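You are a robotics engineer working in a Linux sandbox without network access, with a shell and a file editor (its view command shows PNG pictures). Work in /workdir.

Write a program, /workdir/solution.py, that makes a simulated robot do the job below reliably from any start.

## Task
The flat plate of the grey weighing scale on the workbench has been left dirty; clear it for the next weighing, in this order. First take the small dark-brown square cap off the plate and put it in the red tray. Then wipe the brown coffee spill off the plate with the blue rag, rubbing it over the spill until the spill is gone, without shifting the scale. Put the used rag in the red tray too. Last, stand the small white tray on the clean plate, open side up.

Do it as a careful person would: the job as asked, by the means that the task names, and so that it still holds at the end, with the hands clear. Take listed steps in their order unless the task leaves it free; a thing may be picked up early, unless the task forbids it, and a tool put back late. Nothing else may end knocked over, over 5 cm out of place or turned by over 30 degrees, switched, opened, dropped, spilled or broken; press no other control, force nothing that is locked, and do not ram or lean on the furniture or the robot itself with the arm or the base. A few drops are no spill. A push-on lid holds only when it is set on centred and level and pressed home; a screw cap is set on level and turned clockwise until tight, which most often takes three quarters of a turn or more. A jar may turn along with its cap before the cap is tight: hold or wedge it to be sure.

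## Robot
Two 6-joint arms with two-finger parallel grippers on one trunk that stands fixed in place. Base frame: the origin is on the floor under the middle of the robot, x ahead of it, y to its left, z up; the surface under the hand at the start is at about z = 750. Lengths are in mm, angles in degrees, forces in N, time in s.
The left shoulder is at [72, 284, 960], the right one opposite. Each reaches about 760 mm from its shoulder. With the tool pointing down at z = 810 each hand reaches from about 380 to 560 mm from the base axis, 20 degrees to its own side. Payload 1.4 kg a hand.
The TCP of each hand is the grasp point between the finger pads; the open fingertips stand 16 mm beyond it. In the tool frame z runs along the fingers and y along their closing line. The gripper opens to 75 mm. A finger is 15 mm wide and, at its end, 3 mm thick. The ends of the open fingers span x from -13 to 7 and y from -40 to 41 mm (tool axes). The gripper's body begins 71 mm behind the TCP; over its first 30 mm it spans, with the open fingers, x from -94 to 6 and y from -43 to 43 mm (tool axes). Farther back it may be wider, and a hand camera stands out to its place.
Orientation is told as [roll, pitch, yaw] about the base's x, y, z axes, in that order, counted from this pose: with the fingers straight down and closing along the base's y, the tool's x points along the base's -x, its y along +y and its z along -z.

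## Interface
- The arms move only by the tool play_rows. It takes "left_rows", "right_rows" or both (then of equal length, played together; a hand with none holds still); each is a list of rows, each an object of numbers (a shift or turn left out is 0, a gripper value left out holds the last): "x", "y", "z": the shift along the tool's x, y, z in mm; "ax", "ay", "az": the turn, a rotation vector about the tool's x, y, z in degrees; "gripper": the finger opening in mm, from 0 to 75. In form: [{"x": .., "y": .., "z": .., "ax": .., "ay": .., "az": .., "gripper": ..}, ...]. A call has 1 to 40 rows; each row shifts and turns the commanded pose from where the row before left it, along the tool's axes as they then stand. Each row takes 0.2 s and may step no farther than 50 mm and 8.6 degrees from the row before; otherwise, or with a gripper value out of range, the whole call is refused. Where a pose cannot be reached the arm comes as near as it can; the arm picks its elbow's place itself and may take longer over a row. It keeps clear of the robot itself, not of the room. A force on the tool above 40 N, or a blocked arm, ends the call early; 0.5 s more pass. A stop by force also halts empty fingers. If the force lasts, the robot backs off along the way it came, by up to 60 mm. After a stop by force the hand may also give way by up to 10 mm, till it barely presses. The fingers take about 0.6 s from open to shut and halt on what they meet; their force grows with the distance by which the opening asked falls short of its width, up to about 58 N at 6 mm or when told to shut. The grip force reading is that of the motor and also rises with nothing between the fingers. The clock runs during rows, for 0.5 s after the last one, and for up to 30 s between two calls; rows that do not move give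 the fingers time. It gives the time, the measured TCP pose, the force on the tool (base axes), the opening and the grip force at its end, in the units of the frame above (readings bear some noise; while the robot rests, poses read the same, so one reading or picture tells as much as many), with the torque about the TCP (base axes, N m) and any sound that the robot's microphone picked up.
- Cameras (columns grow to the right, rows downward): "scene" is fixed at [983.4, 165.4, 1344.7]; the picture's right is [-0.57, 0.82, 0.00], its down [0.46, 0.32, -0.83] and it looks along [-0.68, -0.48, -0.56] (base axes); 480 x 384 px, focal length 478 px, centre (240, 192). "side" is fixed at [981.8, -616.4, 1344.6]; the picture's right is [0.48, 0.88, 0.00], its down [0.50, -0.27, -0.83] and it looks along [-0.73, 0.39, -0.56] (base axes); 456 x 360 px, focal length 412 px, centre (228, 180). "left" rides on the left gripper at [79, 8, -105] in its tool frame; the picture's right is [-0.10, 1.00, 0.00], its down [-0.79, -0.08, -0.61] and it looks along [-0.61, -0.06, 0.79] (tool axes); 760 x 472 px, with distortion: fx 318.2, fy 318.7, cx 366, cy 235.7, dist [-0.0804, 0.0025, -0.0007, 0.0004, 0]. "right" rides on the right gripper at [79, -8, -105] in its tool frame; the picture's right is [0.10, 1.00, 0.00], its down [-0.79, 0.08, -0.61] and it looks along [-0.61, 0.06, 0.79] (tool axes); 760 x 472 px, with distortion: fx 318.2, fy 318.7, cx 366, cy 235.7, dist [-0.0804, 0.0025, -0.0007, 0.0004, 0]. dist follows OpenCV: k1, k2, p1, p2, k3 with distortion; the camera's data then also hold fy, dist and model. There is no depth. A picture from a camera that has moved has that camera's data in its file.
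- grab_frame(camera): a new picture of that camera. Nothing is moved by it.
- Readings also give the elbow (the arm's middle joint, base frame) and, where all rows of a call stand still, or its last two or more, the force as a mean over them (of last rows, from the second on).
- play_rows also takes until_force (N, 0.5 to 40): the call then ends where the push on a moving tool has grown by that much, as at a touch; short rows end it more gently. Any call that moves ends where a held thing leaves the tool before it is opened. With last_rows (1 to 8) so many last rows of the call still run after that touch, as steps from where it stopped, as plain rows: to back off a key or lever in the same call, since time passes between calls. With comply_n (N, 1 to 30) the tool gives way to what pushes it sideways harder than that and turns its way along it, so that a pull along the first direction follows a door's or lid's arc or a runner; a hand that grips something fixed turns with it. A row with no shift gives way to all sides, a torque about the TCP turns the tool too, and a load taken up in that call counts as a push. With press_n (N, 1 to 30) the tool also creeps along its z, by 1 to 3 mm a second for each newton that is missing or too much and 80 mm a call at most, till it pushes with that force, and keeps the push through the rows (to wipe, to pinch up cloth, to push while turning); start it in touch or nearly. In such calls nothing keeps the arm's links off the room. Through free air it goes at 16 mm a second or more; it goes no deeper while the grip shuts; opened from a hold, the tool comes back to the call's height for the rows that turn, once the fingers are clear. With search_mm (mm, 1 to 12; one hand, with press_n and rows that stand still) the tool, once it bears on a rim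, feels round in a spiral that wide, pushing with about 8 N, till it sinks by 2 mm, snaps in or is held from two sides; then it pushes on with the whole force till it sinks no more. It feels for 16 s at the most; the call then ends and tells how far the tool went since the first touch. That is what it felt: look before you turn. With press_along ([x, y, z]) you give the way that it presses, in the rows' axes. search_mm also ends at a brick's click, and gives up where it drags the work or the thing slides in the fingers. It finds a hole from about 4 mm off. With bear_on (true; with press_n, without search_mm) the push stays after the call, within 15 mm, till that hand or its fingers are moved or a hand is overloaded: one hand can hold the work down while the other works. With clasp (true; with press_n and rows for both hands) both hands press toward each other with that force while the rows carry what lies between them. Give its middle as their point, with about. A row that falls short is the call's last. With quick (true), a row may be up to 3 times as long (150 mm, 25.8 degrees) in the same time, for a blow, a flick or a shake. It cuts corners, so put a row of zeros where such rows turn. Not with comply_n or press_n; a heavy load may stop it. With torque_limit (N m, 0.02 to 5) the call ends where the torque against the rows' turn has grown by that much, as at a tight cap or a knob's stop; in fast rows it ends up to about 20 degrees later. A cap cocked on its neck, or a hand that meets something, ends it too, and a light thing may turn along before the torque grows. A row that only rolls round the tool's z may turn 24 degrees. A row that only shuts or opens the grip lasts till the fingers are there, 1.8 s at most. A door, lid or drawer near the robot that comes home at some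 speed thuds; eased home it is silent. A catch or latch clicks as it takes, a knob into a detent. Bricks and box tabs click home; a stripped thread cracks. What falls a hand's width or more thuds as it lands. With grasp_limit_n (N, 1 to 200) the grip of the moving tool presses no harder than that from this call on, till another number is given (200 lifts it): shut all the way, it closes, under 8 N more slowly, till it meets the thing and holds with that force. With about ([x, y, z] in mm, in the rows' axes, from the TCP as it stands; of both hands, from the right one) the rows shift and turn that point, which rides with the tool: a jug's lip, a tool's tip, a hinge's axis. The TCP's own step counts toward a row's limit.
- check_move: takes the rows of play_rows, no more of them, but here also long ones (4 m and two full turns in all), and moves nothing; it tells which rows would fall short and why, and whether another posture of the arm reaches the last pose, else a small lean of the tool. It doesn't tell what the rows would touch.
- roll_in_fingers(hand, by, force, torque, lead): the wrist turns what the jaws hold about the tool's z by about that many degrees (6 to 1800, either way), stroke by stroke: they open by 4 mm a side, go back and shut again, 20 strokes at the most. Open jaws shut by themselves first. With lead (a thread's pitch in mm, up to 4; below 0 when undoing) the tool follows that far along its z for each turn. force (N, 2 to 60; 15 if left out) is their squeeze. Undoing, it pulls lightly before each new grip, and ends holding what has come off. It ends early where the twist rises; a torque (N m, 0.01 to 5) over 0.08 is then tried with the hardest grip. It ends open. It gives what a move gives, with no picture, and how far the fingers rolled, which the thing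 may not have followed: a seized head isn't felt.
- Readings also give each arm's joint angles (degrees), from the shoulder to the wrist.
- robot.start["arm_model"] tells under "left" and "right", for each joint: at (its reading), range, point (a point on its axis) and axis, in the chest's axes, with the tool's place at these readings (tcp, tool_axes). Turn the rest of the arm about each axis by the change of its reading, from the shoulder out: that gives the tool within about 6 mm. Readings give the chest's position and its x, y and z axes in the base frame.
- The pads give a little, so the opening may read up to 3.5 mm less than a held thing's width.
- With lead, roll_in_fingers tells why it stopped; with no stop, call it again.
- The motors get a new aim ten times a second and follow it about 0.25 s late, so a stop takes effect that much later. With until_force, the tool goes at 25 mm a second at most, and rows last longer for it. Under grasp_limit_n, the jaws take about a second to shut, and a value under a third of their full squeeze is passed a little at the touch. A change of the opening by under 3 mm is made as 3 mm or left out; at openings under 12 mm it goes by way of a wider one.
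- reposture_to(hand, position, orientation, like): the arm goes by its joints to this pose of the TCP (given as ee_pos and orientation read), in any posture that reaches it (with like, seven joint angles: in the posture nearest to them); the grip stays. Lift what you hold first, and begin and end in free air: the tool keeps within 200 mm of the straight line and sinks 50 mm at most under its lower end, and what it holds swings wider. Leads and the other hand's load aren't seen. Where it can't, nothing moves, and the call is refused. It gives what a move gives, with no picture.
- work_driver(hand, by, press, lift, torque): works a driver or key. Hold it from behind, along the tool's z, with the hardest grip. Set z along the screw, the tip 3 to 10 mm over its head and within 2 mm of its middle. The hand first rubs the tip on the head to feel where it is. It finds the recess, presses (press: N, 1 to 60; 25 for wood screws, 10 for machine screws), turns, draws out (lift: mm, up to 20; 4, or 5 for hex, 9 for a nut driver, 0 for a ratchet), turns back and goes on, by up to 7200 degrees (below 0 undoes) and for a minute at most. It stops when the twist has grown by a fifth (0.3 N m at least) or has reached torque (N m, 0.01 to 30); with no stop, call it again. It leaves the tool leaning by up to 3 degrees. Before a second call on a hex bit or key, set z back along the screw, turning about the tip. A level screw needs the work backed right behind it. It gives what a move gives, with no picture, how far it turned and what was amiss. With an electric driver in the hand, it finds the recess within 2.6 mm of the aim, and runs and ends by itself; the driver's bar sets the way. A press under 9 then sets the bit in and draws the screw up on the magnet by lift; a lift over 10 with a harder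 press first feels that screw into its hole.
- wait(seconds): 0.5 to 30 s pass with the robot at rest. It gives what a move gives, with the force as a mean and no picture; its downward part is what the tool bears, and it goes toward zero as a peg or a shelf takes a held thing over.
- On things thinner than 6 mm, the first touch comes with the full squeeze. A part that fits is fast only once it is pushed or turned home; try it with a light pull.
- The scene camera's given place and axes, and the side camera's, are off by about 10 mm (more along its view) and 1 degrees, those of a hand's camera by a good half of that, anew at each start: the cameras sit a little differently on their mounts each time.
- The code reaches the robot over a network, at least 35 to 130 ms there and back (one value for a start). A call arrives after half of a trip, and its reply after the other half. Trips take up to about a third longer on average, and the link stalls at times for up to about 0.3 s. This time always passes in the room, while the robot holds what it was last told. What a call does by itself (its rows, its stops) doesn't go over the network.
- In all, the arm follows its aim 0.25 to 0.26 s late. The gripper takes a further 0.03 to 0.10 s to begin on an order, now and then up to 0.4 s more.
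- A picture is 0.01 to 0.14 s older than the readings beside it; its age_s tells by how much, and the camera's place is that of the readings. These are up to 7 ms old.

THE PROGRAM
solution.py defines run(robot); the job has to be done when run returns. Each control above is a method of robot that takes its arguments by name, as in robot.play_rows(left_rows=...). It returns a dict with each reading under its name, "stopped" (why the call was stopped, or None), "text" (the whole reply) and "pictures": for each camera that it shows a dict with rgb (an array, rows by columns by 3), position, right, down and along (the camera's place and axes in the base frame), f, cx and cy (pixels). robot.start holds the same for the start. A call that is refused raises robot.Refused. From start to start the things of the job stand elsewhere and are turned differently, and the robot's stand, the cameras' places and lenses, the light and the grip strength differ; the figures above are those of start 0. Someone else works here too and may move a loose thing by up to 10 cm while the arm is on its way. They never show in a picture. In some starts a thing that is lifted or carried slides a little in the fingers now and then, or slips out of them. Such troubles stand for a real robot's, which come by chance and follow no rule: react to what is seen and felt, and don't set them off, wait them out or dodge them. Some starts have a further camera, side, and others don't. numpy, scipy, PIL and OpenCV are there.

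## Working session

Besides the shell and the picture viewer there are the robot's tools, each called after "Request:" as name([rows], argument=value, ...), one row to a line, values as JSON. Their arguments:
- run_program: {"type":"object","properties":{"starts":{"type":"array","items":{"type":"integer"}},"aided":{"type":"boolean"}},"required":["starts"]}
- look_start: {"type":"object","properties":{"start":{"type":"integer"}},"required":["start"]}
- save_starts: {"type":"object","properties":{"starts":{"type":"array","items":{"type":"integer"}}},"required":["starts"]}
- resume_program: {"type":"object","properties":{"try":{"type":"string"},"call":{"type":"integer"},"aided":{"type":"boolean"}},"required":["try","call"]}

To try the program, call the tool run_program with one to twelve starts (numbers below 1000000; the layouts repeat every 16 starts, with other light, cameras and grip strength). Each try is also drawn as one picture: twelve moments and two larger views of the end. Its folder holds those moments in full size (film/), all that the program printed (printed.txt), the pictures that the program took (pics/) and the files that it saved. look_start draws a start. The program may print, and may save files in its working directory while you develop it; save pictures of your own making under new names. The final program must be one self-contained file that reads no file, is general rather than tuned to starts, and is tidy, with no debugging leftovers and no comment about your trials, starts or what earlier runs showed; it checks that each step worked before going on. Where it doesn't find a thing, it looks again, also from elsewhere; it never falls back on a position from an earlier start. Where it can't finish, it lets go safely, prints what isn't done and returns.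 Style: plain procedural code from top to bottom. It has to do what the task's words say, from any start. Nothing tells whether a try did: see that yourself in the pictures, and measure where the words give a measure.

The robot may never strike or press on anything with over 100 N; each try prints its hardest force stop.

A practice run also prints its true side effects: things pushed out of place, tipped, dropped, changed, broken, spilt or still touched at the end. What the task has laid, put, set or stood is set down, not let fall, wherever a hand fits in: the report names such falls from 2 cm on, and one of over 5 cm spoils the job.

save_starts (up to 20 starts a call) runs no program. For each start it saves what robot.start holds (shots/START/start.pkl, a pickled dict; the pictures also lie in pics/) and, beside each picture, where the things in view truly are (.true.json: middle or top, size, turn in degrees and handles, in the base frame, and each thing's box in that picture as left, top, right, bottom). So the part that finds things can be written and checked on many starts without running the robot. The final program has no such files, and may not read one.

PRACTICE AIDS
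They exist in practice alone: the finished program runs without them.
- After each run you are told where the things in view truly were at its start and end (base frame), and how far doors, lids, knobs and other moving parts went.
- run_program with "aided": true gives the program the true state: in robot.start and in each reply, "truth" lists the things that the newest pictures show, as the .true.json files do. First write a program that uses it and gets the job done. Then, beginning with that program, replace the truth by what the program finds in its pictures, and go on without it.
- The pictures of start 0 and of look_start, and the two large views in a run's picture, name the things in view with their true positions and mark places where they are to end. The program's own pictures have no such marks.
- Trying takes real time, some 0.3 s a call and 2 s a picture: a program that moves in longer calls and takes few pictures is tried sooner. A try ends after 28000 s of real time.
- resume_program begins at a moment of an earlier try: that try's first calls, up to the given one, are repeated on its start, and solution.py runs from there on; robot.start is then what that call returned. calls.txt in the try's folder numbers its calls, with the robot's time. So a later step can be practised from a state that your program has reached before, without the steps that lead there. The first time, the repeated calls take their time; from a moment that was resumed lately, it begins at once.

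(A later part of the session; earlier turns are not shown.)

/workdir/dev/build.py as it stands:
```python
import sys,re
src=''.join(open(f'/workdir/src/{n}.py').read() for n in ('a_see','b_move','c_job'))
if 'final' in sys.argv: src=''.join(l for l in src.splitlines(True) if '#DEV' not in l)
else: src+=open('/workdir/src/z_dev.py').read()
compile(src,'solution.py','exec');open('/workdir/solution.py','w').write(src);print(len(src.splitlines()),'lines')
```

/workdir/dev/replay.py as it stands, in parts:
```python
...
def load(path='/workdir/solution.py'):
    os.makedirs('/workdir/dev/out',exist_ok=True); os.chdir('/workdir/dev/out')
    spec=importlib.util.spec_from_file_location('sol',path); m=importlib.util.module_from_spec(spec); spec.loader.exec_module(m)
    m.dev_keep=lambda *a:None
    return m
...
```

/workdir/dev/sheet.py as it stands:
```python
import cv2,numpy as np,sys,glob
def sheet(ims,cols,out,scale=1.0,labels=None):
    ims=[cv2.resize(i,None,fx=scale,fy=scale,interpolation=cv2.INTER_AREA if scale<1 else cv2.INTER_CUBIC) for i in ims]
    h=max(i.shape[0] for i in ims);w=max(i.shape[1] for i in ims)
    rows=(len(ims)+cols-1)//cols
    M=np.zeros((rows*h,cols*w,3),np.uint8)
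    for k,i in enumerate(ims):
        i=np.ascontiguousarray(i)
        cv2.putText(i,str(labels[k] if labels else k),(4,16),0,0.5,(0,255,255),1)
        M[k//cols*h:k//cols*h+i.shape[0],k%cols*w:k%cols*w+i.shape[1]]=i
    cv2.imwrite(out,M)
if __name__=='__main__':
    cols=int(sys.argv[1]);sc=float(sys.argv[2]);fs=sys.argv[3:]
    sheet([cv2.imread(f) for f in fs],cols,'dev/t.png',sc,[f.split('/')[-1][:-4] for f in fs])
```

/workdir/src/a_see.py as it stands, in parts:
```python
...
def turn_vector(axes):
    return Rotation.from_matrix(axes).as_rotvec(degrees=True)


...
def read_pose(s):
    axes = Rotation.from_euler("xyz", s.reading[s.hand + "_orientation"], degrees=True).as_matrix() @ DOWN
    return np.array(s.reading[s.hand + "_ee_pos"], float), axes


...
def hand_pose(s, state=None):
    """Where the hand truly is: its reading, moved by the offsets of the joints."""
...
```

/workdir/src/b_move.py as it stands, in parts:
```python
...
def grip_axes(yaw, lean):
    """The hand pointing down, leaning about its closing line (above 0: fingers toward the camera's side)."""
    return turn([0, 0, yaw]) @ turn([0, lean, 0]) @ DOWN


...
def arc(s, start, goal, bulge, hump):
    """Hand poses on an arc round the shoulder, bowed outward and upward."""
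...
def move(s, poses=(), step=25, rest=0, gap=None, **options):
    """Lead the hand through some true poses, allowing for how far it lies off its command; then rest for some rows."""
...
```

View /workdir/runs/024_start28/film.png

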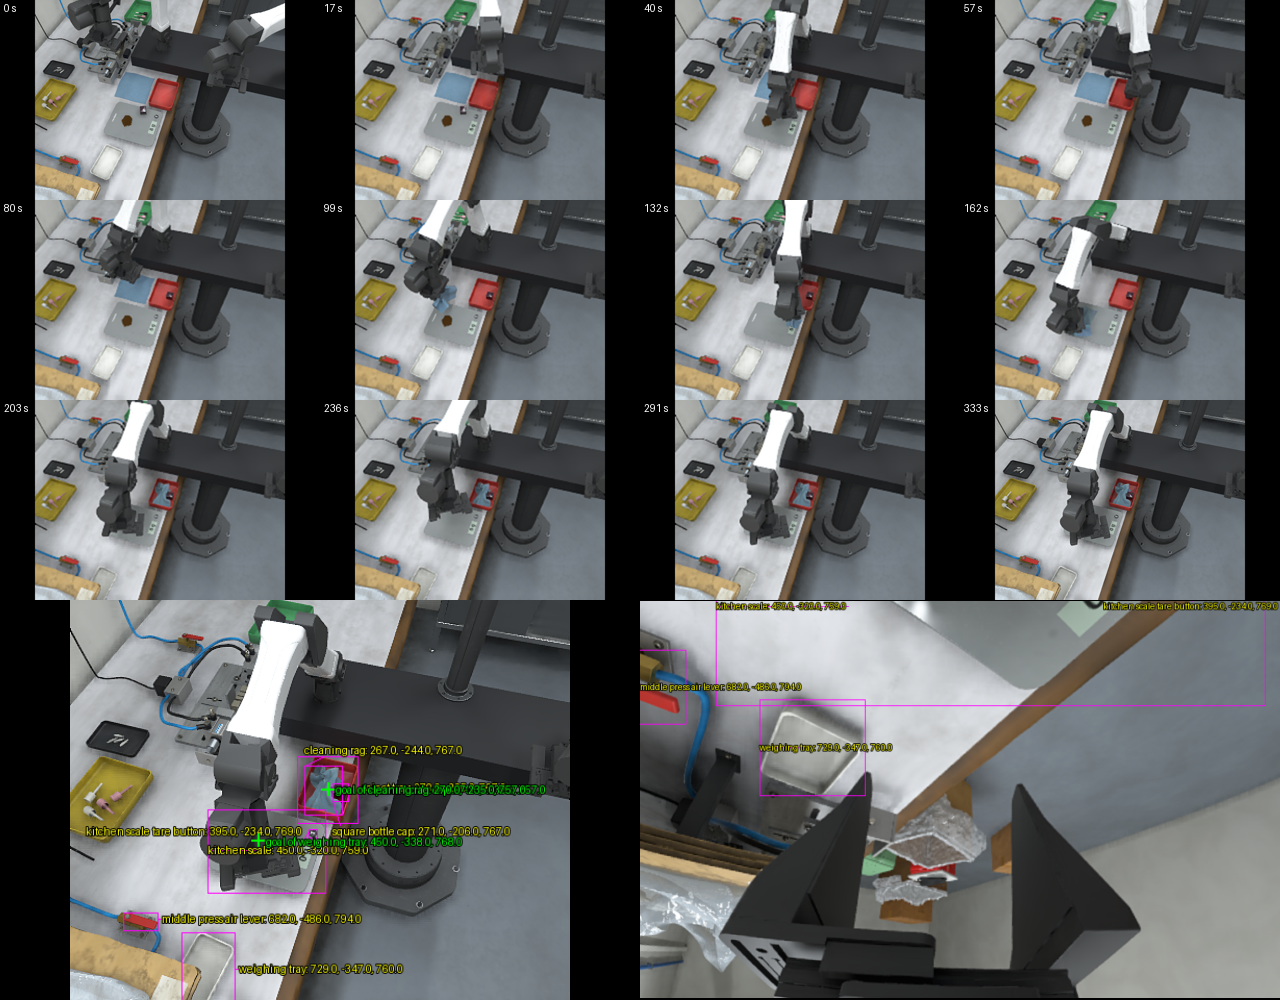

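```bash
cd /workdir && grep -n "=====\|!!!!!" runs/024_start97/log.txt; awk '/===== stand/{f=1} f' runs/024_start97/log.txt | grep -v "search\|span\|wide\|   fit" | cut -c1-200 | awk '!/check/ || /every row/' | awk '/option/{o=$0; next} /check/{print o; next} {print}' | head -90
```

```text
6:===== find the scale
81:===== put the cap in the red tray
217:===== wipe the plate and put the rag in the red tray
571:===== stand the white tray on the plate
727:!!!!! something is in the way
729:===== stand the white tray on the plate
751:!!!!! something is in the way
753:===== stand the white tray on the plate
===== stand the white tray on the plate
  [162] look ['scale'] dq [ 1.3 -0.1  0.  -0.2 -1.6  1.2  3.6] tcp err [3.9 0.8 0.2] mount [-0.  -0.6  0.1 -3.  -2.6 -8.5]
       scale [191.4 330.2 750.3  -0.1   0.4 314.7] err [ 0.4 -1.8  0.3] yaw -0.3 rel [0. 0. 0.] tilt 0 
    option -7.88 [125.8 471.  890. ] [183.4  68.9 -69.8  91.    0.  -20.    0. ]
  [164] 232.0 move [196.9 473.5 894.9] [ 93.   -0.2 -21.8   0. ] off [ 1.7 -8.4  0.4] F [2.7, 2.0, 0.1] gap 74.4 0.0   
  [165] 233.2 move [121.4 474.4 890.9] [ 89.4  -0.3 -21.2   0.1] off [ 4.3 -3.4 -0.9] F [4.5, 2.1, 0.4] gap 74.4 0.0   
  [166] 233.9 move [124.  471.3 890.3] [ 90.5  -0.  -20.1   0. ] off [ 1.8 -0.3 -0.3] F [4.5, 3.4, 0.7] gap 74.4 0.1   
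  [167] look ['white tray'] dq [ 0.7 -0.   0.   0.3 -1.8  0.4  3. ] tcp err [-2.8  6.2 -2.4] mount [-0.1 -0.5  0.2 -3.5 -2.7 -7.6]
       white tray [ 54.6 497.1 750.1   0.    0.2 171.4] err [-0.4 -3.9  0.1] yaw -1.6 rel [ 0.2 -3.4 -0.3] tilt 0 
  [168] look ['white tray'] dq [ 0.6 -0.   0.   0.2 -1.7  0.2  2.9] tcp err [-2.5  6.1 -2. ] mount [-0.1 -0.5  0.2 -3.6 -2.7 -7.5]
       white tray [ 55.1 496.9 750.1   0.    0.2 171.4] err [ 0.1 -4.1  0.1] yaw -1.6 rel [ 0.5 -3.1 -0.3] tilt 0 
    option 8.2 [ 82.  531.7 822.1] [ 232.9   84.6 -137.7  -93.2   -0.    22.2   -0. ]
  [170] 238.7 move [121.1 484.5 869.3] [32.7  1.1 -4.3 -0. ] off [-1.5  4.3  1.7] F [-0.4, -4.1, -1.2] gap 74.4 0.2   
  [171] 241.7 move [114.1 507.2 853.1] [-27.5   0.2   7.9   0. ] off [-0.2  1.3  0.6] F [-0.9, -2.8, -0.4] gap 74.4 0.2   
  [172] 244.7 move [105.3 525.9 835.4] [-87.4  -0.2  21.8  -0. ] off [1.  2.2 0.9] F [1.6, 2.5, -1.6] gap 74.4 0.0   
  [173] look [] dq [ 0.6 -0.   0.   0.2 -1.7  0.2  2.9] tcp err [-2.7  0.6 -2.9] mount [-0.1 -0.5  0.2 -3.6 -2.7 -7.5]
    option -7.7 [121.5 474.5 890. ] [185.2  70.6 -69.8  90.8   0.  -20.    0. ]
  [175] 248.6 move [113.9 511.7 853.1] [-28.7   0.5   8.5   0. ] off [-1.7 -2.8  0.5] F [1.5, 2.5, -0.8] gap 74.4 0.0   
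  [176] 251.6 move [118.1 494.2 874.4] [31.4 -0.6 -5.7  0. ] off [-0.5 -2.5 -2.6] F [1.2, 3.2, 1.2] gap 74.4 0.1   
  [177] 254.6 move [119.7 473.7 888.6] [ 90.5  -0.8 -20.1   0.1] off [1.8 0.8 1.4] F [-2.6, -0.2, -1.3] gap 74.4 0.2   
  [178] look [] dq [ 0.6 -0.   0.   0.2 -1.7  0.2  2.9] tcp err [-2.5  6.2 -1.8] mount [-0.1 -0.5  0.2 -3.6 -2.7 -7.5]
    option -8.68 [179.5 479.3 970. ] [215.6  56.3  10.2 -92.1   0.   15.   -0. ]
  [180] 258.6 move [137.  477.5 914. ] [35.  -0.3 -8.9  0. ] off [ 0.1 -0.1 -0.3] F [-1.5, -2.2, -1.7] gap 74.4 0.0   
  [181] 261.5 move [156.2 475.9 938.1] [-20.8  -0.5   1.8  -0. ] off [-0.8  3.5  0.5] F [-1.6, -1.8, -2.7] gap 74.4 0.1   
  [182] 264.5 move [175.2 479.4 964.2] [-78.3   0.4  11.3   0. ] off [-0.6  0.2 -0.4] F [1.0, 0.1, -0.7] gap 74.4 0.1   
  [183] 265.7 move [180.5 478.6 970.8] [-91.8   0.2  14.6   0. ] off [-1.   0.7 -0.8] F [0.0, 1.6, -0.1] gap 74.4 0.0   
  [184] look ['scale'] dq [-0.8 -0.2  0.  -0.1 -1.7  0.3  3.4] tcp err [-6.1  2.9 -0.9] mount [-0.1 -0.5  0.2 -3.4 -2.7 -7.7]
       scale [192.2 329.6 750.1  -0.2   0.4 314.6] err [ 1.2 -2.4  0.1] yaw -0.4 rel [0. 0. 0.] tilt 0 
    option -9.27 [157.6 475.5 970. ] [201.   60.9  10.2  55.   -0.  -20.   -0. ]
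  [186] 270.2 move [168.8 480.1 969.3] [-33.8   1.2   2.7   0. ] off [-0.  -0.4  2.1] F [1.3, 1.0, 1.0] gap 74.4 0.0   
  [187] 273.2 move [163.  479.1 974.1] [ 25.9  -0.9 -12.8   0.1] off [-1.7 -2.1 -3.7] F [2.4, 1.4, 1.7] gap 74.4 0.0   
  [188] 275.0 move [157.6 479.2 970.1] [ 54.9  -1.2 -20.6   0.2] off [ 0.  -3.6 -0.1] F [-0.4, 1.7, 0.9] gap 74.4 0.0   
  [189] look [] dq [-0.8 -0.2  0.  -0.1 -1.7  0.3  3.4] tcp err [-3.9  7.9  0.4] mount [-0.1 -0.5  0.2 -3.4 -2.7 -7.7]
    option -7.55 [135.3 454.9 890. ] [172.3  64.  -69.8 103.7   0.   15.   -0. ]
  [191] 278.2 move [134.2 460.4 905.1] [92.1  1.3  5.5  0.1] off [ 5.4 -0.6  0.9] F [0.2, 0.6, 1.1] gap 74.4 0.1   
  [192] 279.3 move [134.3 455.1 889.3] [103.4   0.8  14.9   0.1] off [ 1.  -0.3  0.7] F [-0.3, 0.4, 1.4] gap 74.4 0.1   
  [193] look [] dq [-0.8 -0.2  0.  -0.1 -1.7  0.3  3.4] tcp err [-9.5  9.5 -2. ] mount [-0.1 -0.5  0.2 -3.4 -2.7 -7.7]
    option -8.65 [ 58.5 473.7 930. ] [173.8  90.5 -29.8  80.5  -0.  -20.   -0. ]
  [195] 282.6 move [ 74.8 470.3 920.3] [ 85.7  -0.9 -12.    0.1] off [-0.5  2.4  1.5] F [-2.9, -2.6, -3.6] gap 74.4 0.1   
  [196] 283.5 move [ 57.6 474.6 930.3] [ 80.1  -0.5 -20.    0.1] off [ 0.9 -1.  -0.3] F [-0.6, -1.9, -2.7] gap 74.4 0.1   
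  [197] look [] dq [-0.8 -0.2  0.  -0.1 -1.7  0.3  3.4] tcp err [-9.1  9.  -0.4] mount [-0.1 -0.5  0.2 -3.4 -2.7 -7.7]
    option -7.33 [ 19.8 466.7 890. ] [171.5 103.5 -69.8 -87.1  -0.   15.   -0. ]
  [199] 286.7 move [ 46.2 468.7 917.4] [25.3  0.7 -7.7 -0. ] off [-1.4  4.2 -0.5] F [2.8, -3.9, -2.8] gap 74.4 0.1   
  [200] 288.8 move [ 32.6 471.4 902.7] [-30.6   0.2   2.6   0. ] off [-0.5 -1.1  0.7] F [-0.4, 2.3, -0.2] gap 74.4 0.0   
  [201] 291.0 move [ 19.6 463.8 890.4] [-87.9  -0.   14.8  -0. ] off [ 0.2  2.9 -0.4] F [0.6, 2.3, 0.2] gap 74.4 0.1   
  [202] look [] dq [-0.8 -0.2  0.  -0.1 -1.7  0.3  3.4] tcp err [-7.8  3.  -1.8] mount [-0.1 -0.5  0.2 -3.4 -2.7 -7.7]
    option -8.95 [ 31.4 457.1 890. ] [159.8 100.3 -69.8  87.7  -0.  -20.   -0. ]
  [204] 295.1 move [ 23.  462.4 889.2] [-30.7   0.6   4.7   0. ] off [ 0.6 -0.7  1. ] F [0.5, 1.5, 0.5] gap 74.4 0.0   
  [205] 297.3 move [ 26.1 464.4 892.8] [ 6.8 -0.8 -3.9  0. ] off [ 1.5 -5.  -2.6] F [1.3, 2.5, 0.2] gap 74.4 0.0   
  [206] 298.1 move [ 26.1 464.4 892.8] [ 6.8 -0.8 -3.9  0. ] off [ 5.3 -7.3 -2.8] F [1.0, 2.3, 0.3] gap 74.4 0.0   
  [207] 298.8 move [ 26.1 464.4 892.7] [ 6.8 -0.8 -3.9  0. ] off [ 5.3 -7.3 -2.7] F [0.9, 1.9, 0.4] gap 74.4 0.0   
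  [208] 299.6 move [ 26.1 464.4 892.3] [ 7.8 -0.6 -4.   0. ] off [ 5.3 -7.3 -2.3] F [0.0, 2.6, 0.8] gap 74.4 0.0   
  [209] 300.4 move [ 26.1 464.3 892.3] [ 7.8 -0.6 -4.   0. ] off [ 5.3 -7.2 -2.3] F [-0.3, 2.3, 1.1] gap 74.4 0.1   
  [210] 301.1 move [ 26.3 464.2 892.1] [ 7.9 -0.6 -4.   0. ] off [ 5.1 -7.1 -2.1] F [-0.5, 2.4, 0.8] gap 74.4 0.0   
  [211] 301.9 move [ 26.3 464.2 892.1] [ 7.9 -0.6 -4.   0. ] off [ 5.1 -7.1 -2.1] F [-0.2, 2.5, 0.4] gap 74.4 0.0   
  [212] look [] dq [-0.8 -0.2  0.  -0.1 -1.7  0.3  3.4] tcp err [-9.3  6.6 -1.4] mount [-0.1 -0.5  0.2 -3.4 -2.7 -7.7]
    option -8.94 [ 94.4 447.7 930. ] [151.8  76.9 -29.8  95.4   0.   15.   -0. ]
  [214] 305.3 move [-17.7 454.  924.6] [34.5  1.   7.4  0.1] off [91.1  2.5 -7.3] F [2.0, -2.0, -1.6] gap 74.4 0.1   
  [215] 306.8 move [-91.7 405.6 949.4] [16.3  0.8 11.2  0.1] off [186.1  42.2 -19.4] F [4.2, -1.3, -0.8] gap 74.4 0.1   
  [216] 307.6 move [-92.7 405.8 949.6] [16.3  0.8 11.2  0.1] off [187.1  41.9 -19.6] F [4.1, -0.8, -1.8] gap 74.4 0.0   
  [217] 308.4 move [-93.9 406.  951. ] [16.   1.  11.2  0.1] off [188.3  41.7 -21. ] F [0.0, 0.8, 0.8] gap 74.4 0.2   
  [218] 311.9 move [100.  469.4 876.3] [84.8 -0.5 11.8 -0.1] off [-569.3 -147.1  115.2] F [-1.0, -0.2, 1.2] gap 74.4 0.0   
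!!!!! something is in the way
  [219] 312.7 move [ 99.9 469.3 876.2] [84.7 -0.4 11.8 -0. ] off  F [-1.0, 0.5, 1.5] gap 74.4 0.0   
===== stand the white tray on the plate
  [220] look [] dq [-0.8 -0.2  0.  -0.1 -1.7  0.3  3.4] tcp err [-10.4   9.   -2.3] mount [-0.1 -0.5  0.2 -3.4 -2.7 -7.7]
    option -8.58 [125.8 471.  890. ] [183.4  68.9 -69.8  91.    0.  -20.    0. ]
  [228] 315.1 move [ 95.3 445.  888.3] [84.9 -0.9  7.  -0.1] off [30.5 26.   1.7] F [-0.7, 2.6, 0.6] gap 74.4 0.0   
  [229] 315.9 move [ 95.3 444.9 888.3] [84.9 -0.9  7.  -0.1] off [30.5 26.1  1.7] F [0.0, 1.5, 1.4] gap 74.4 0.0   
  [230] 316.7 move [ 95.3 444.9 888.2] [84.9 -0.9  7.  -0.1] off [30.5 26.1  1.8] F [-1.0, 2.0, 0.8] gap 74.4 0.2   
  [231] 318.4 move [155.3 490.3 900.9] [97.6 -0.3  7.3 -0. ] off [-120.9  -97.6  -16.3] F [-1.8, -4.2, -1.2] gap 74.4 0.1   
!!!!! something is in the way
  [232] 319.2 move [155.3 490.3 900.9] [97.6 -0.3  7.3 -0. ] off  F [-0.8, -2.3, -0.6] gap 74.4 0.1   
===== stand the white tray on the plate
  [233] look [] dq [-0.8 -0.2  0.  -0.1 -1.7  0.3  3.4] tcp err [-8.2 10.  -1.1] mount [-0.1 -0.5  0.2 -3.4 -2.7 -7.7]
```

View /workdir/runs/024_start97/film.png

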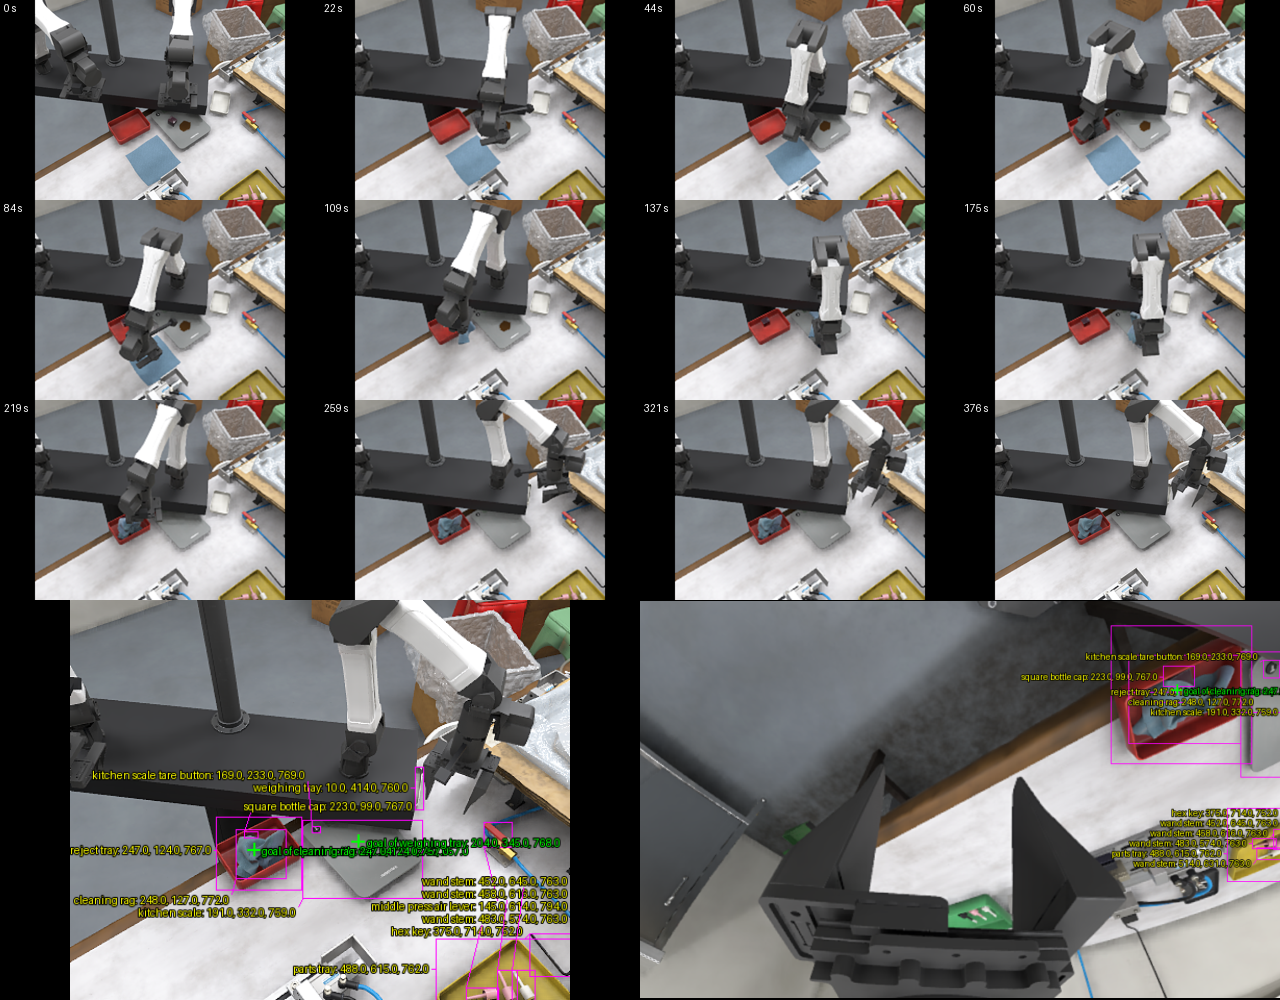

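```bash
cd /workdir && ls runs/024_start97 | head -8; ls runs/024_start97 | sed 's/[0-9]\+/N/' | sort | uniq -c; sed -n 200,220p runs/024_start97/calls.txt | cut -c1-400; cat dev/resume.py; grep -n "\[203\]\|\[204\]" -B4 runs/024_start97/log.txt | cut -c1-250
```

```text
calls.txt
film
film.png
k008.pkl
k008.png
k012.pkl
k012.png
k017.pkl
      1 calls.txt
      1 film
      1 film.png
     52 kN.pkl
     52 kN.png
      1 log.txt
      1 pics
      1 printed.txt
      5 sN.png
      1 solution.py
     52 vN.jpg
200 288.8 s play_rows
201 291.0 s play_rows
202 291.1 s grab_frame
203 292.2 s check_move
204 295.1 s play_rows
205 297.3 s play_rows
206 298.1 s play_rows
207 298.8 s play_rows
208 299.6 s play_rows
209 300.4 s play_rows
210 301.1 s play_rows
211 301.9 s play_rows
212 302.0 s grab_frame
213 303.1 s check_move
214 305.3 s play_rows
215 306.8 s play_rows
216 307.6 s play_rows
217 308.4 s play_rows
218 311.9 s play_rows
219 312.7 s play_rows
220 312.8 s grab_frame
"""python3 dev/resume.py RUN K FIRST_STEP [extra.py]: a dev build that goes on from the state kept at look K (resume at call K)."""
import sys,pickle,base64,subprocess
subprocess.run(['python3','/workdir/dev/build.py'])
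d=pickle.load(open(f'/workdir/runs/{sys.argv[1]}/k{int(sys.argv[2]):03d}.pkl','rb'))[0]
d.setdefault('bumps',[])
src=open('/workdir/solution.py').read()
a='    s.guesses = first_guesses(robot)\n'
src=src.replace(a,f'    import pickle, base64\n    vars(s).update(pickle.loads(base64.b64decode({base64.b64encode(pickle.dumps(d))!r})))\n    _D.calls = {int(sys.argv[2])}\n    look(s)\n')
src=src.replace('enumerate(steps):',f'list(enumerate(steps))[{sys.argv[3]}:]:')
if len(sys.argv)>4: src+=open(sys.argv[4]).read()
open('/workdir/solution.py','w').write(src)
700-   search white tray -1.0 None
701-  [202] look [] dq [-0.8 -0.2  0.  -0.1 -1.7  0.3  3.4] tcp err [-7.8  3.  -1.8] mount [-0.1 -0.5  0.2 -3.4 -2.7 -7.7]
702-    option -8.95 [ 31.4 457.1 890. ] [159.8 100.3 -69.8  87.7  -0.  -20.   -0. ]
703-      check 0 0 12 13 every row is in reach
704:  [204] 295.1 move [ 23.  462.4 889.2] [-30.7   0.6   4.7   0. ] off [ 0.6 -0.7  1. ] F [0.5, 1.5, 0.5] gap 74.4 0.0   
```

```bash
cd /workdir && python3 dev/sheet.py 3 0.56 runs/024_start97/v{167,173,178,184,189,193,197,202,212}.jpg
```

```text
(no output)
```

View /workdir/dev/t.png

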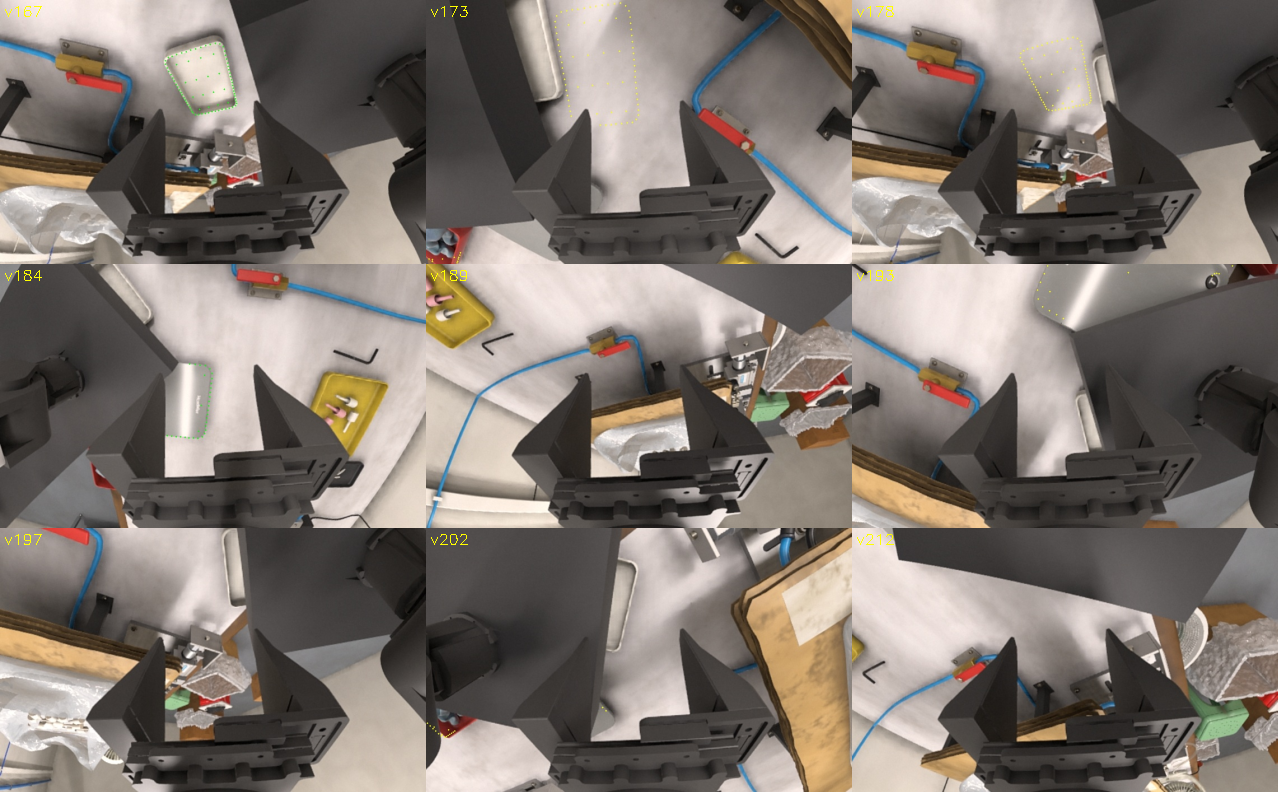

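```bash
cd /workdir && cat > /tmp/x.py <<'E'


def place_tray(s):
    real = s.robot.play_rows
    def play(**kw):
        r = real(**kw)
        print([k for k in r if k not in ('pictures',)][-8:], repr(r['text'][:300]), '...', repr(r['text'][-300:]), np.round(turn_vector(read_pose(s)[1].T @ s.commanded)))
        return r
    s.robot.play_rows = play
    goal = (np.array([31.4, 457.1, 890.]), grip_axes(100.3 + 87.7, -20))
    way = arc(s, hand_pose(s), goal, 0, 0)
    move(s, way[:4]); move(s, way[4:8])
    print(s.reading['text'])
    print(np.round(turn_vector(read_pose(s)[1].T @ s.commanded)))
    move(s, rest=2)
    print(s.reading['text'])
    s.commanded = read_pose(s)[1]
    p, a = hand_pose(s)
    move(s, [(p + [0, 20, 0], a)])
    print(hand_pose(s)[0] - p, np.round(turn_vector(a.T @ hand_pose(s)[1])))
    print(s.reading['text'])
E
python3 dev/resume.py 024_start97 202 3 /tmp/x.py
```

```text
1451 lines
```

Request:
resume_program(try="024_start97", call=202, aided=true)

```text
start 97: the program ran to its end; ended at 299 s after 5 calls; force stops 0; side effects: none; picture: runs/025_start97/film.png
truly, at the start (base frame, mm): square bottle cap middle [205.0, 300.0, 781.0], turned 61.0 degrees; reject tray middle [247.0, 124.0, 767.0], turned -48.0 degrees; cleaning rag middle [375.0, 245.0, 751.0], its own corners [[261.0, 242.0, 751.0], [374.0, 134.0, 751.0], [485.0, 245.0, 753.0], [371.0, 354.0, 751.0]], 100% lying open; weighing tray middle [55.0, 501.0, 760.0], turned -7.0 degrees; kitchen scale pan top [204.0, 345.0, 768.0], turned -45.0 degrees; kitchen scale middle [191.0, 332.0, 759.0], turned -45.0 degrees; kitchen scale tare button middle [169.0, 233.0, 769.0], slid to -0.0 (shut 0.0, open 2.0); middle press air lever middle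 [145.0, 614.0, 794.0], turned to 0.0 degrees (shut 90.0, open 0.0); right press trigger middle [583.0, 192.0, 785.0], slid to -0.0 (shut 0.0, open 3.0); wand stem middle [483.0, 574.0, 763.0], turned 20.0 degrees; wand stem middle [458.0, 616.0, 763.0], turned -68.0 degrees; parts tray middle [488.0, 615.0, 762.0], turned -48.0 degrees
truly, at the end (base frame, mm): square bottle cap middle [223.0, 99.0, 767.0], turned 138.0 degrees; reject tray middle [247.0, 124.0, 767.0], turned -48.0 degrees; cleaning rag middle [248.0, 127.0, 772.0], its own corners [[223.0, 124.0, 755.0], [236.0, 83.0, 755.0], [298.0, 94.0, 755.0], [241.0, 178.0, 755.0]], 30% lying open; weighing tray middle [10.0, 414.0, 760.0], turned -4.0 degrees; kitchen scale pan top [204.0, 345.0, 768.0], turned -45.0 degrees; middle press air lever middle [145.0, 614.0, 794.0], turned to 0.0 degrees (shut 90.0, open 0.0); kitchen scale middle [191.0, 332.0, 759.0], turned -45.0 degrees; kitchen scale tare button middle [169.0, 233.0, 769.0], slid to -0.0 (shut 0.0, open 2.0); middle press trigger middle [-262.0, 650.0, 785.0], slid to -0.0 (shut 0.0, open 3.0); cardboard sheet middle [-107.0, 866.0, 892.0], turned -45.0 degrees; cardboard sheet middle [-108.0, 868.0, 885.0], turned -45.0 degrees; cardboard sheet middle [-110.0, 869.0, 878.0], turned -45.0 degrees; plastic bag middle [-127.0, 878.0, 912.0]; hex key middle [375.0, 714.0, 752.0], turned 35.0 degrees
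truly, parts that move: kitchen scale tare button slides from 0 (shut) to 2 (open) mm: -0 at the start, -0 to -0 on the way, -0 at the end; middle press air lever turns from 90 (shut) to 0 (open) degrees: 0 at the start, 0 to 0 on the way, 0 at the end; right press trigger slides from 0 (shut) to 3 (open) mm: -0 at the start, -0 to -0 on the way, -0 at the end; staking pin slides from 0 (shut) to 6 (open) mm: -0 at the start, -0 to -0 on the way, -0 at the end; middle press trigger slides from 0 (shut) to 3 (open) mm: -0 at the start, -0 to -0 on the way, -0 at the end
t_ee_pos: [35.3, 458.6, 894.3]
left_orientation: [-0.6, -2.1, 105.9]
left_contact_force: [0.4, 2.6, 1.2]
left_mean force: [0.42, 2.19, 0.93]
left_wrist_torque: [-0.05, 0.01, -0.05]
left_finger_gap: 74.4
left_grip_force: 0.1
left_joint angles: [-100.7, -14.0, 0.0, 136.3, 55.5, 89.6, 5.2]
left_elbow: [67.8, 256.9, 1215.9]
right_ee_pos: [268.7, -181.3, 1000.7]
right_orientation: [0.2, -0.3, 0.0]
right_contact_force: [-0.3, -0.2, 0.3]
right_mean force: [0.1, 0.2, -0.12]
right_wrist_torque: [0.0, -0.05, -0.01]
right_finger_gap: 74.9
right_grip_force: 0.0
right_joint angles: [25.1, 1.3, 0.0, 98.5, 79.8, 90.0, 25.2]
right_elbow: [83.0, -289.0, 1224.2]
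left joints allow a turn about the tool's z of: [0.0, -110.0]
chest position: [-0.1, -0.1, 959.8]
chest axes: [[1.0, 0.0, 0.0], [0.0, 1.0, 0.0], [0.0, 0.0, 1.0]]
['right_finger_gap', 'right_grip_force', 'right_joint angles', 'right_elbow', "left joints allow a turn about the tool's z of", 'chest position', 'chest axes', 'truth'] 'time_s: 298.5\nleft_ee_pos: [35.1, 474.4, 891.6]\nleft_orientation: [-0.6, -2.0, 106.4]\nleft_contact_force: [-1.8, -5.4, -1.3]\nleft_wrist_torque: [-0.05, -0.02, -0.05]\nleft_finger_gap: 74.4\nleft_grip_force: 0.1\nleft_joint angles: [-100.1, -9.9, 0.0, 133.8, 54.1, 89.6, 6.3]\nleft_elbow: [63.9, 274.9, 12' ... "_finger_gap: 74.9\nright_grip_force: 0.1\nright_joint angles: [25.2, 1.3, 0.0, 98.5, 79.8, 90.0, 25.2]\nright_elbow: [83.0, -289.0, 1224.2]\nleft joints allow a turn about the tool's z of: [140.0, -120.0]\nchest position: [-0.1, -0.1, 959.8]\nchest axes: [[1.0, 0.0, 0.0], [0.0, 1.0, 0.0], [0.0, 0.0, 1.0]]" [0. 0. 0.]
[-0.4 15.9 -2.7] [-0.  0. -1.]
time_s: 298.5
left_ee_pos: [35.1, 474.4, 891.6]
left_orientation: [-0.6, -2.0, 106.4]
left_contact_force: [-1.8, -5.4, -1.3]
left_wrist_torque: [-0.05, -0.02, -0.05]
left_finger_gap: 74.4
left_grip_force: 0.1
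left_joint angles: [-100.1, -9.9, 0.0, 133.8, 54.1, 89.6, 6.3]
left_elbow: [63.9, 274.9, 1219.9]
right_ee_pos: [268.6, -181.1, 1000.7]
right_orientation: [0.2, -0.3, 0.0]
right_contact_force: [-0.1, -1.1, 0.0]
right_wrist_torque: [-0.05, -0.01, 0.0]
right_finger_gap: 74.9
right_grip_force: 0.1
right_joint angles: [25.2, 1.3, 0.0, 98.5, 79.8, 90.0, 25.2]
right_elbow: [83.0, -289.0, 1224.2]
left joints allow a turn about the tool's z of: [140.0, -120.0]
chest position: [-0.1, -0.1, 959.8]
chest axes: [[1.0, 0.0, 0.0], [0.0, 1.0, 0.0], [0.0, 0.0, 1.0]]
Done: cap and rag are in the red tray, and the white tray stands on the clean plate.
```

```bash
cd /workdir && head -c 3500 runs/025_start97/printed.txt; echo; cat runs/025_start97/log.txt | cut -c1-250 | tail -8; python3 - <<'E'
import pickle,numpy as np
d=pickle.load(open('shots/1/start.pkl','rb'))
for h in ('left','right'):
    print(h); 
    for k,v in d['arm_model'][h].items(): print('  ',k,v)
E
```

```text
['right_finger_gap', 'right_grip_force', 'right_joint angles', 'right_elbow', "left joints allow a turn about the tool's z of", 'chest position', 'chest axes', 'truth'] 'time_s: 294.4\nleft_ee_pos: [31.9, 457.0, 891.6]\nleft_orientation: [-0.9, 6.2, 68.0]\nleft_contact_force: [0.7, 0.9, -0.2]\nleft_wrist_torque: [-0.06, 0.03, -0.05]\nleft_finger_gap: 74.4\nleft_grip_force: 0.0\nleft_joint angles: [-92.0, -6.5, 0.0, 132.8, 59.8, 91.7, -23.9]\nleft_elbow: [59.7, 290.0, 1222.0' ... "t_finger_gap: 74.9\nright_grip_force: 0.0\nright_joint angles: [25.1, 1.3, 0.0, 98.5, 79.8, 90.0, 25.2]\nright_elbow: [83.0, -289.0, 1224.2]\nleft joints allow a turn about the tool's z of: [90.0, -160.0]\nchest position: [-0.1, -0.1, 959.8]\nchest axes: [[1.0, 0.0, 0.0], [0.0, 1.0, 0.0], [0.0, 0.0, 1.0]]" [-0. -0.  0.]
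['right_finger_gap', 'right_grip_force', 'right_joint angles', 'right_elbow', "left joints allow a turn about the tool's z of", 'chest position', 'chest axes', 'truth'] 'time_s: 296.8\nleft_ee_pos: [35.3, 458.7, 894.3]\nleft_orientation: [-0.6, -2.1, 105.9]\nleft_contact_force: [0.3, 2.8, 1.0]\nleft_wrist_torque: [-0.04, 0.01, -0.01]\nleft_finger_gap: 74.4\nleft_grip_force: 0.2\nleft_joint angles: [-100.7, -14.0, 0.0, 136.3, 55.5, 89.6, 5.2]\nleft_elbow: [67.8, 256.9, 1215.' ... "ht_finger_gap: 74.9\nright_grip_force: 0.0\nright_joint angles: [25.1, 1.3, 0.0, 98.5, 79.8, 90.0, 25.2]\nright_elbow: [83.0, -289.0, 1224.2]\nleft joints allow a turn about the tool's z of: [0.0, -110.0]\nchest position: [-0.1, -0.1, 959.8]\nchest axes: [[1.0, 0.0, 0.0], [0.0, 1.0, 0.0], [0.0, 0.0, 1.0]]" [ 0. -1. -1.]
time_s: 296.8
left_ee_pos: [35.3, 458.7, 894.3]
left_orientation: [-0.6, -2.1, 105.9]
left_contact_force: [0.3, 2.8, 1.0]
left_wrist_torque: [-0.04, 0.01, -0.01]
left_finger_gap: 74.4
left_grip_force: 0.2
left_joint angles: [-100.7, -14.0, 0.0, 136.3, 55.5, 89.6, 5.2]
left_elbow: [67.8, 256.9, 1215.9]
left hand out of reach, approached as far as the arm can: row 9 (row 9: the arm would meet the robot's body; short by 0.0 mm and 5.0 degrees)
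right_ee_pos: [268.7, -181.3, 1000.7]
right_orientation: [0.2, -0.3, 0.0]
right_contact_force: [-0.4, 0.0, 1.0]
right_wrist_torque: [0.0, -0.03, 0.0]
right_finger_gap: 74.9
right_grip_force: 0.0
right_joint angles: [25.1, 1.3, 0.0, 98.5, 79.8, 90.0, 25.2]
right_elbow: [83.0, -289.0, 1224.2]
left joints allow a turn about the tool's z of: [0.0, -110.0]
chest position: [-0.1, -0.1, 959.8]
chest axes: [[1.0, 0.0, 0.0], [0.0, 1.0, 0.0], [0.0, 0.0, 1.0]]
[ -2.  -5. -21.]
['right_finger_gap', 'right_grip_force', 'right_joint angles', 'right_elbow', "left joints allow a turn about the tool's z of", 'chest position', 'chest axes', 'truth'] 'time_s: 297.7\nleft_ee_pos: [35.3, 458.6, 894.3]\nleft_orientation: [-0.6, -2.1, 105.9]\nleft_contact_force: [0.4, 2.6, 1.2]\nleft_mean force: [0.42, 2.19, 0.93]\nleft_wrist_torque: [-0.05, 0.01, -0.05]\nleft_finger_gap: 74.4\nleft_grip_force: 0.1\nleft_joint angles: [-100.7, -14.0, 0.0, 136.3, 55.5, 89.6, ' ... "ht_finger_gap: 74.9\nright_grip_force: 0.0\nright_joint angles: [25.1, 1.3, 0.0, 98.5, 79.8, 90.0, 25.2]\nright_elbow: [83.0, -289.0, 1224.2]\nleft joints allow a turn about the tool's z of: [0.0, -110.0]\nchest position: [-0.1, -0.1, 959.8]\nchest axes: [[1.0, 0.0, 0.0], [0.0, 1.0, 0.0], [0.0, 0.0, 1.0]]" [ -2.  -5. -21.]
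time_s: 297.7
left_ee_pos: [35.3, 458.6, 894.3]
left_orientation: [-0.6, -2.1, 105.9]
left_contact_force: [0.4, 2.6, 1.2]
left_mean force: [0.42, 2.19, 0.93]
le
   search red tray 0.02 None
   search white tray -1.0 None
  [203] look [] dq [-0.8 -0.2  0.  -0.1 -1.7  0.3  3.4] tcp err [-7.8  3.  -1.8] mount [-0.1 -0.5  0.2 -3.4 -2.7 -7.7]
===== stand the white tray on the plate
  [204] 294.4 move [ 23.7 462.  889.4] [-30.4   0.5   4.5   0. ] off [-0.  -0.3  0.9] F [0.7, 0.9, -0.2] gap 74.4 0.0   
  [205] 296.8 move [ 25.9 465.3 892.9] [ 8.4 -0.7 -4.1  0. ] off [ 1.6 -5.9 -2.8] F [0.3, 2.8, 1.0] gap 74.4 0.2   
  [206] 297.7 move [ 26.  465.2 892.9] [ 8.4 -0.7 -4.1  0. ] off  F [0.4, 2.6, 1.2] gap 74.4 0.1   
  [207] 298.5 move [ 25.6 481.1 890.2] [ 9.8 -0.7 -4.   0. ] off [0.4 4.1 2.7] F [-1.8, -5.4, -1.3] gap 74.4 0.1   
left
   at [-17.14, 7.21, 0.0, 97.97, 74.93, 89.64, -17.72]
   range [[-148.0, 173.0], [-88.0, 118.0], [0.0, 0.0], [2.0, 175.0], [-88.0, 88.0], [2.0, 178.0], [-118.0, 118.0]]
   point [[60.0, 300.0, -40.9], [79.1, 305.9, 0.0], [79.1, 305.9, 0.0], [110.8, 315.6, 261.9], [351.7, 390.0, 255.7], [389.3, 401.6, 181.6], [351.6, 389.7, 146.4]]
   axis [[0.0, 0.0, -1.0], [-0.2948, 0.9556, 0.0], [0.0, 0.0, 0.0], [-0.2948, 0.9556, 0.0], [-0.2948, 0.9556, 0.0], [0.9556, 0.2948, -0.0019], [0.0, 0.0065, 1.0]]
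   slides [False, False, False, False, False, False, False]
   tcp [307.6, 389.3, 15.4]
   tool_axes [[-1.0, 0.0101, 0.0], [0.0101, 0.9999, -0.0065], [0.0, -0.0065, -1.0]]
right
   at [52.29, 33.59, 0.0, 61.24, 84.76, 90.35, 52.05]
   range [[-148.0, 173.0], [-88.0, 118.0], [0.0, 0.0], [2.0, 175.0], [-88.0, 88.0], [2.0, 178.0], [-118.0, 118.0]]
   point [[60.0, -300.0, -40.9], [72.2, -284.2, 0.0], [72.2, -284.2, 0.0], [161.6, -168.6, 219.9], [314.0, 28.5, 259.1], [338.5, 60.2, 185.4], [314.7, 29.0, 149.8]]
   axis [[0.0, 0.0, 1.0], [-0.7911, 0.6117, 0.0], [0.0, 0.0, 0.0], [-0.7911, 0.6117, 0.0], [-0.7911, 0.6117, 0.0], [-0.6117, -0.7911, -0.0072], [0.0093, 0.002, -1.0]]
   slides [False, False, False, False, False, False, False]
   tcp [271.9, 29.1, 18.4]
   tool_axes [[-1.0, -0.0041, -0.0093], [-0.0042, 1.0, 0.0019], [0.0093, 0.002, -1.0]]
```

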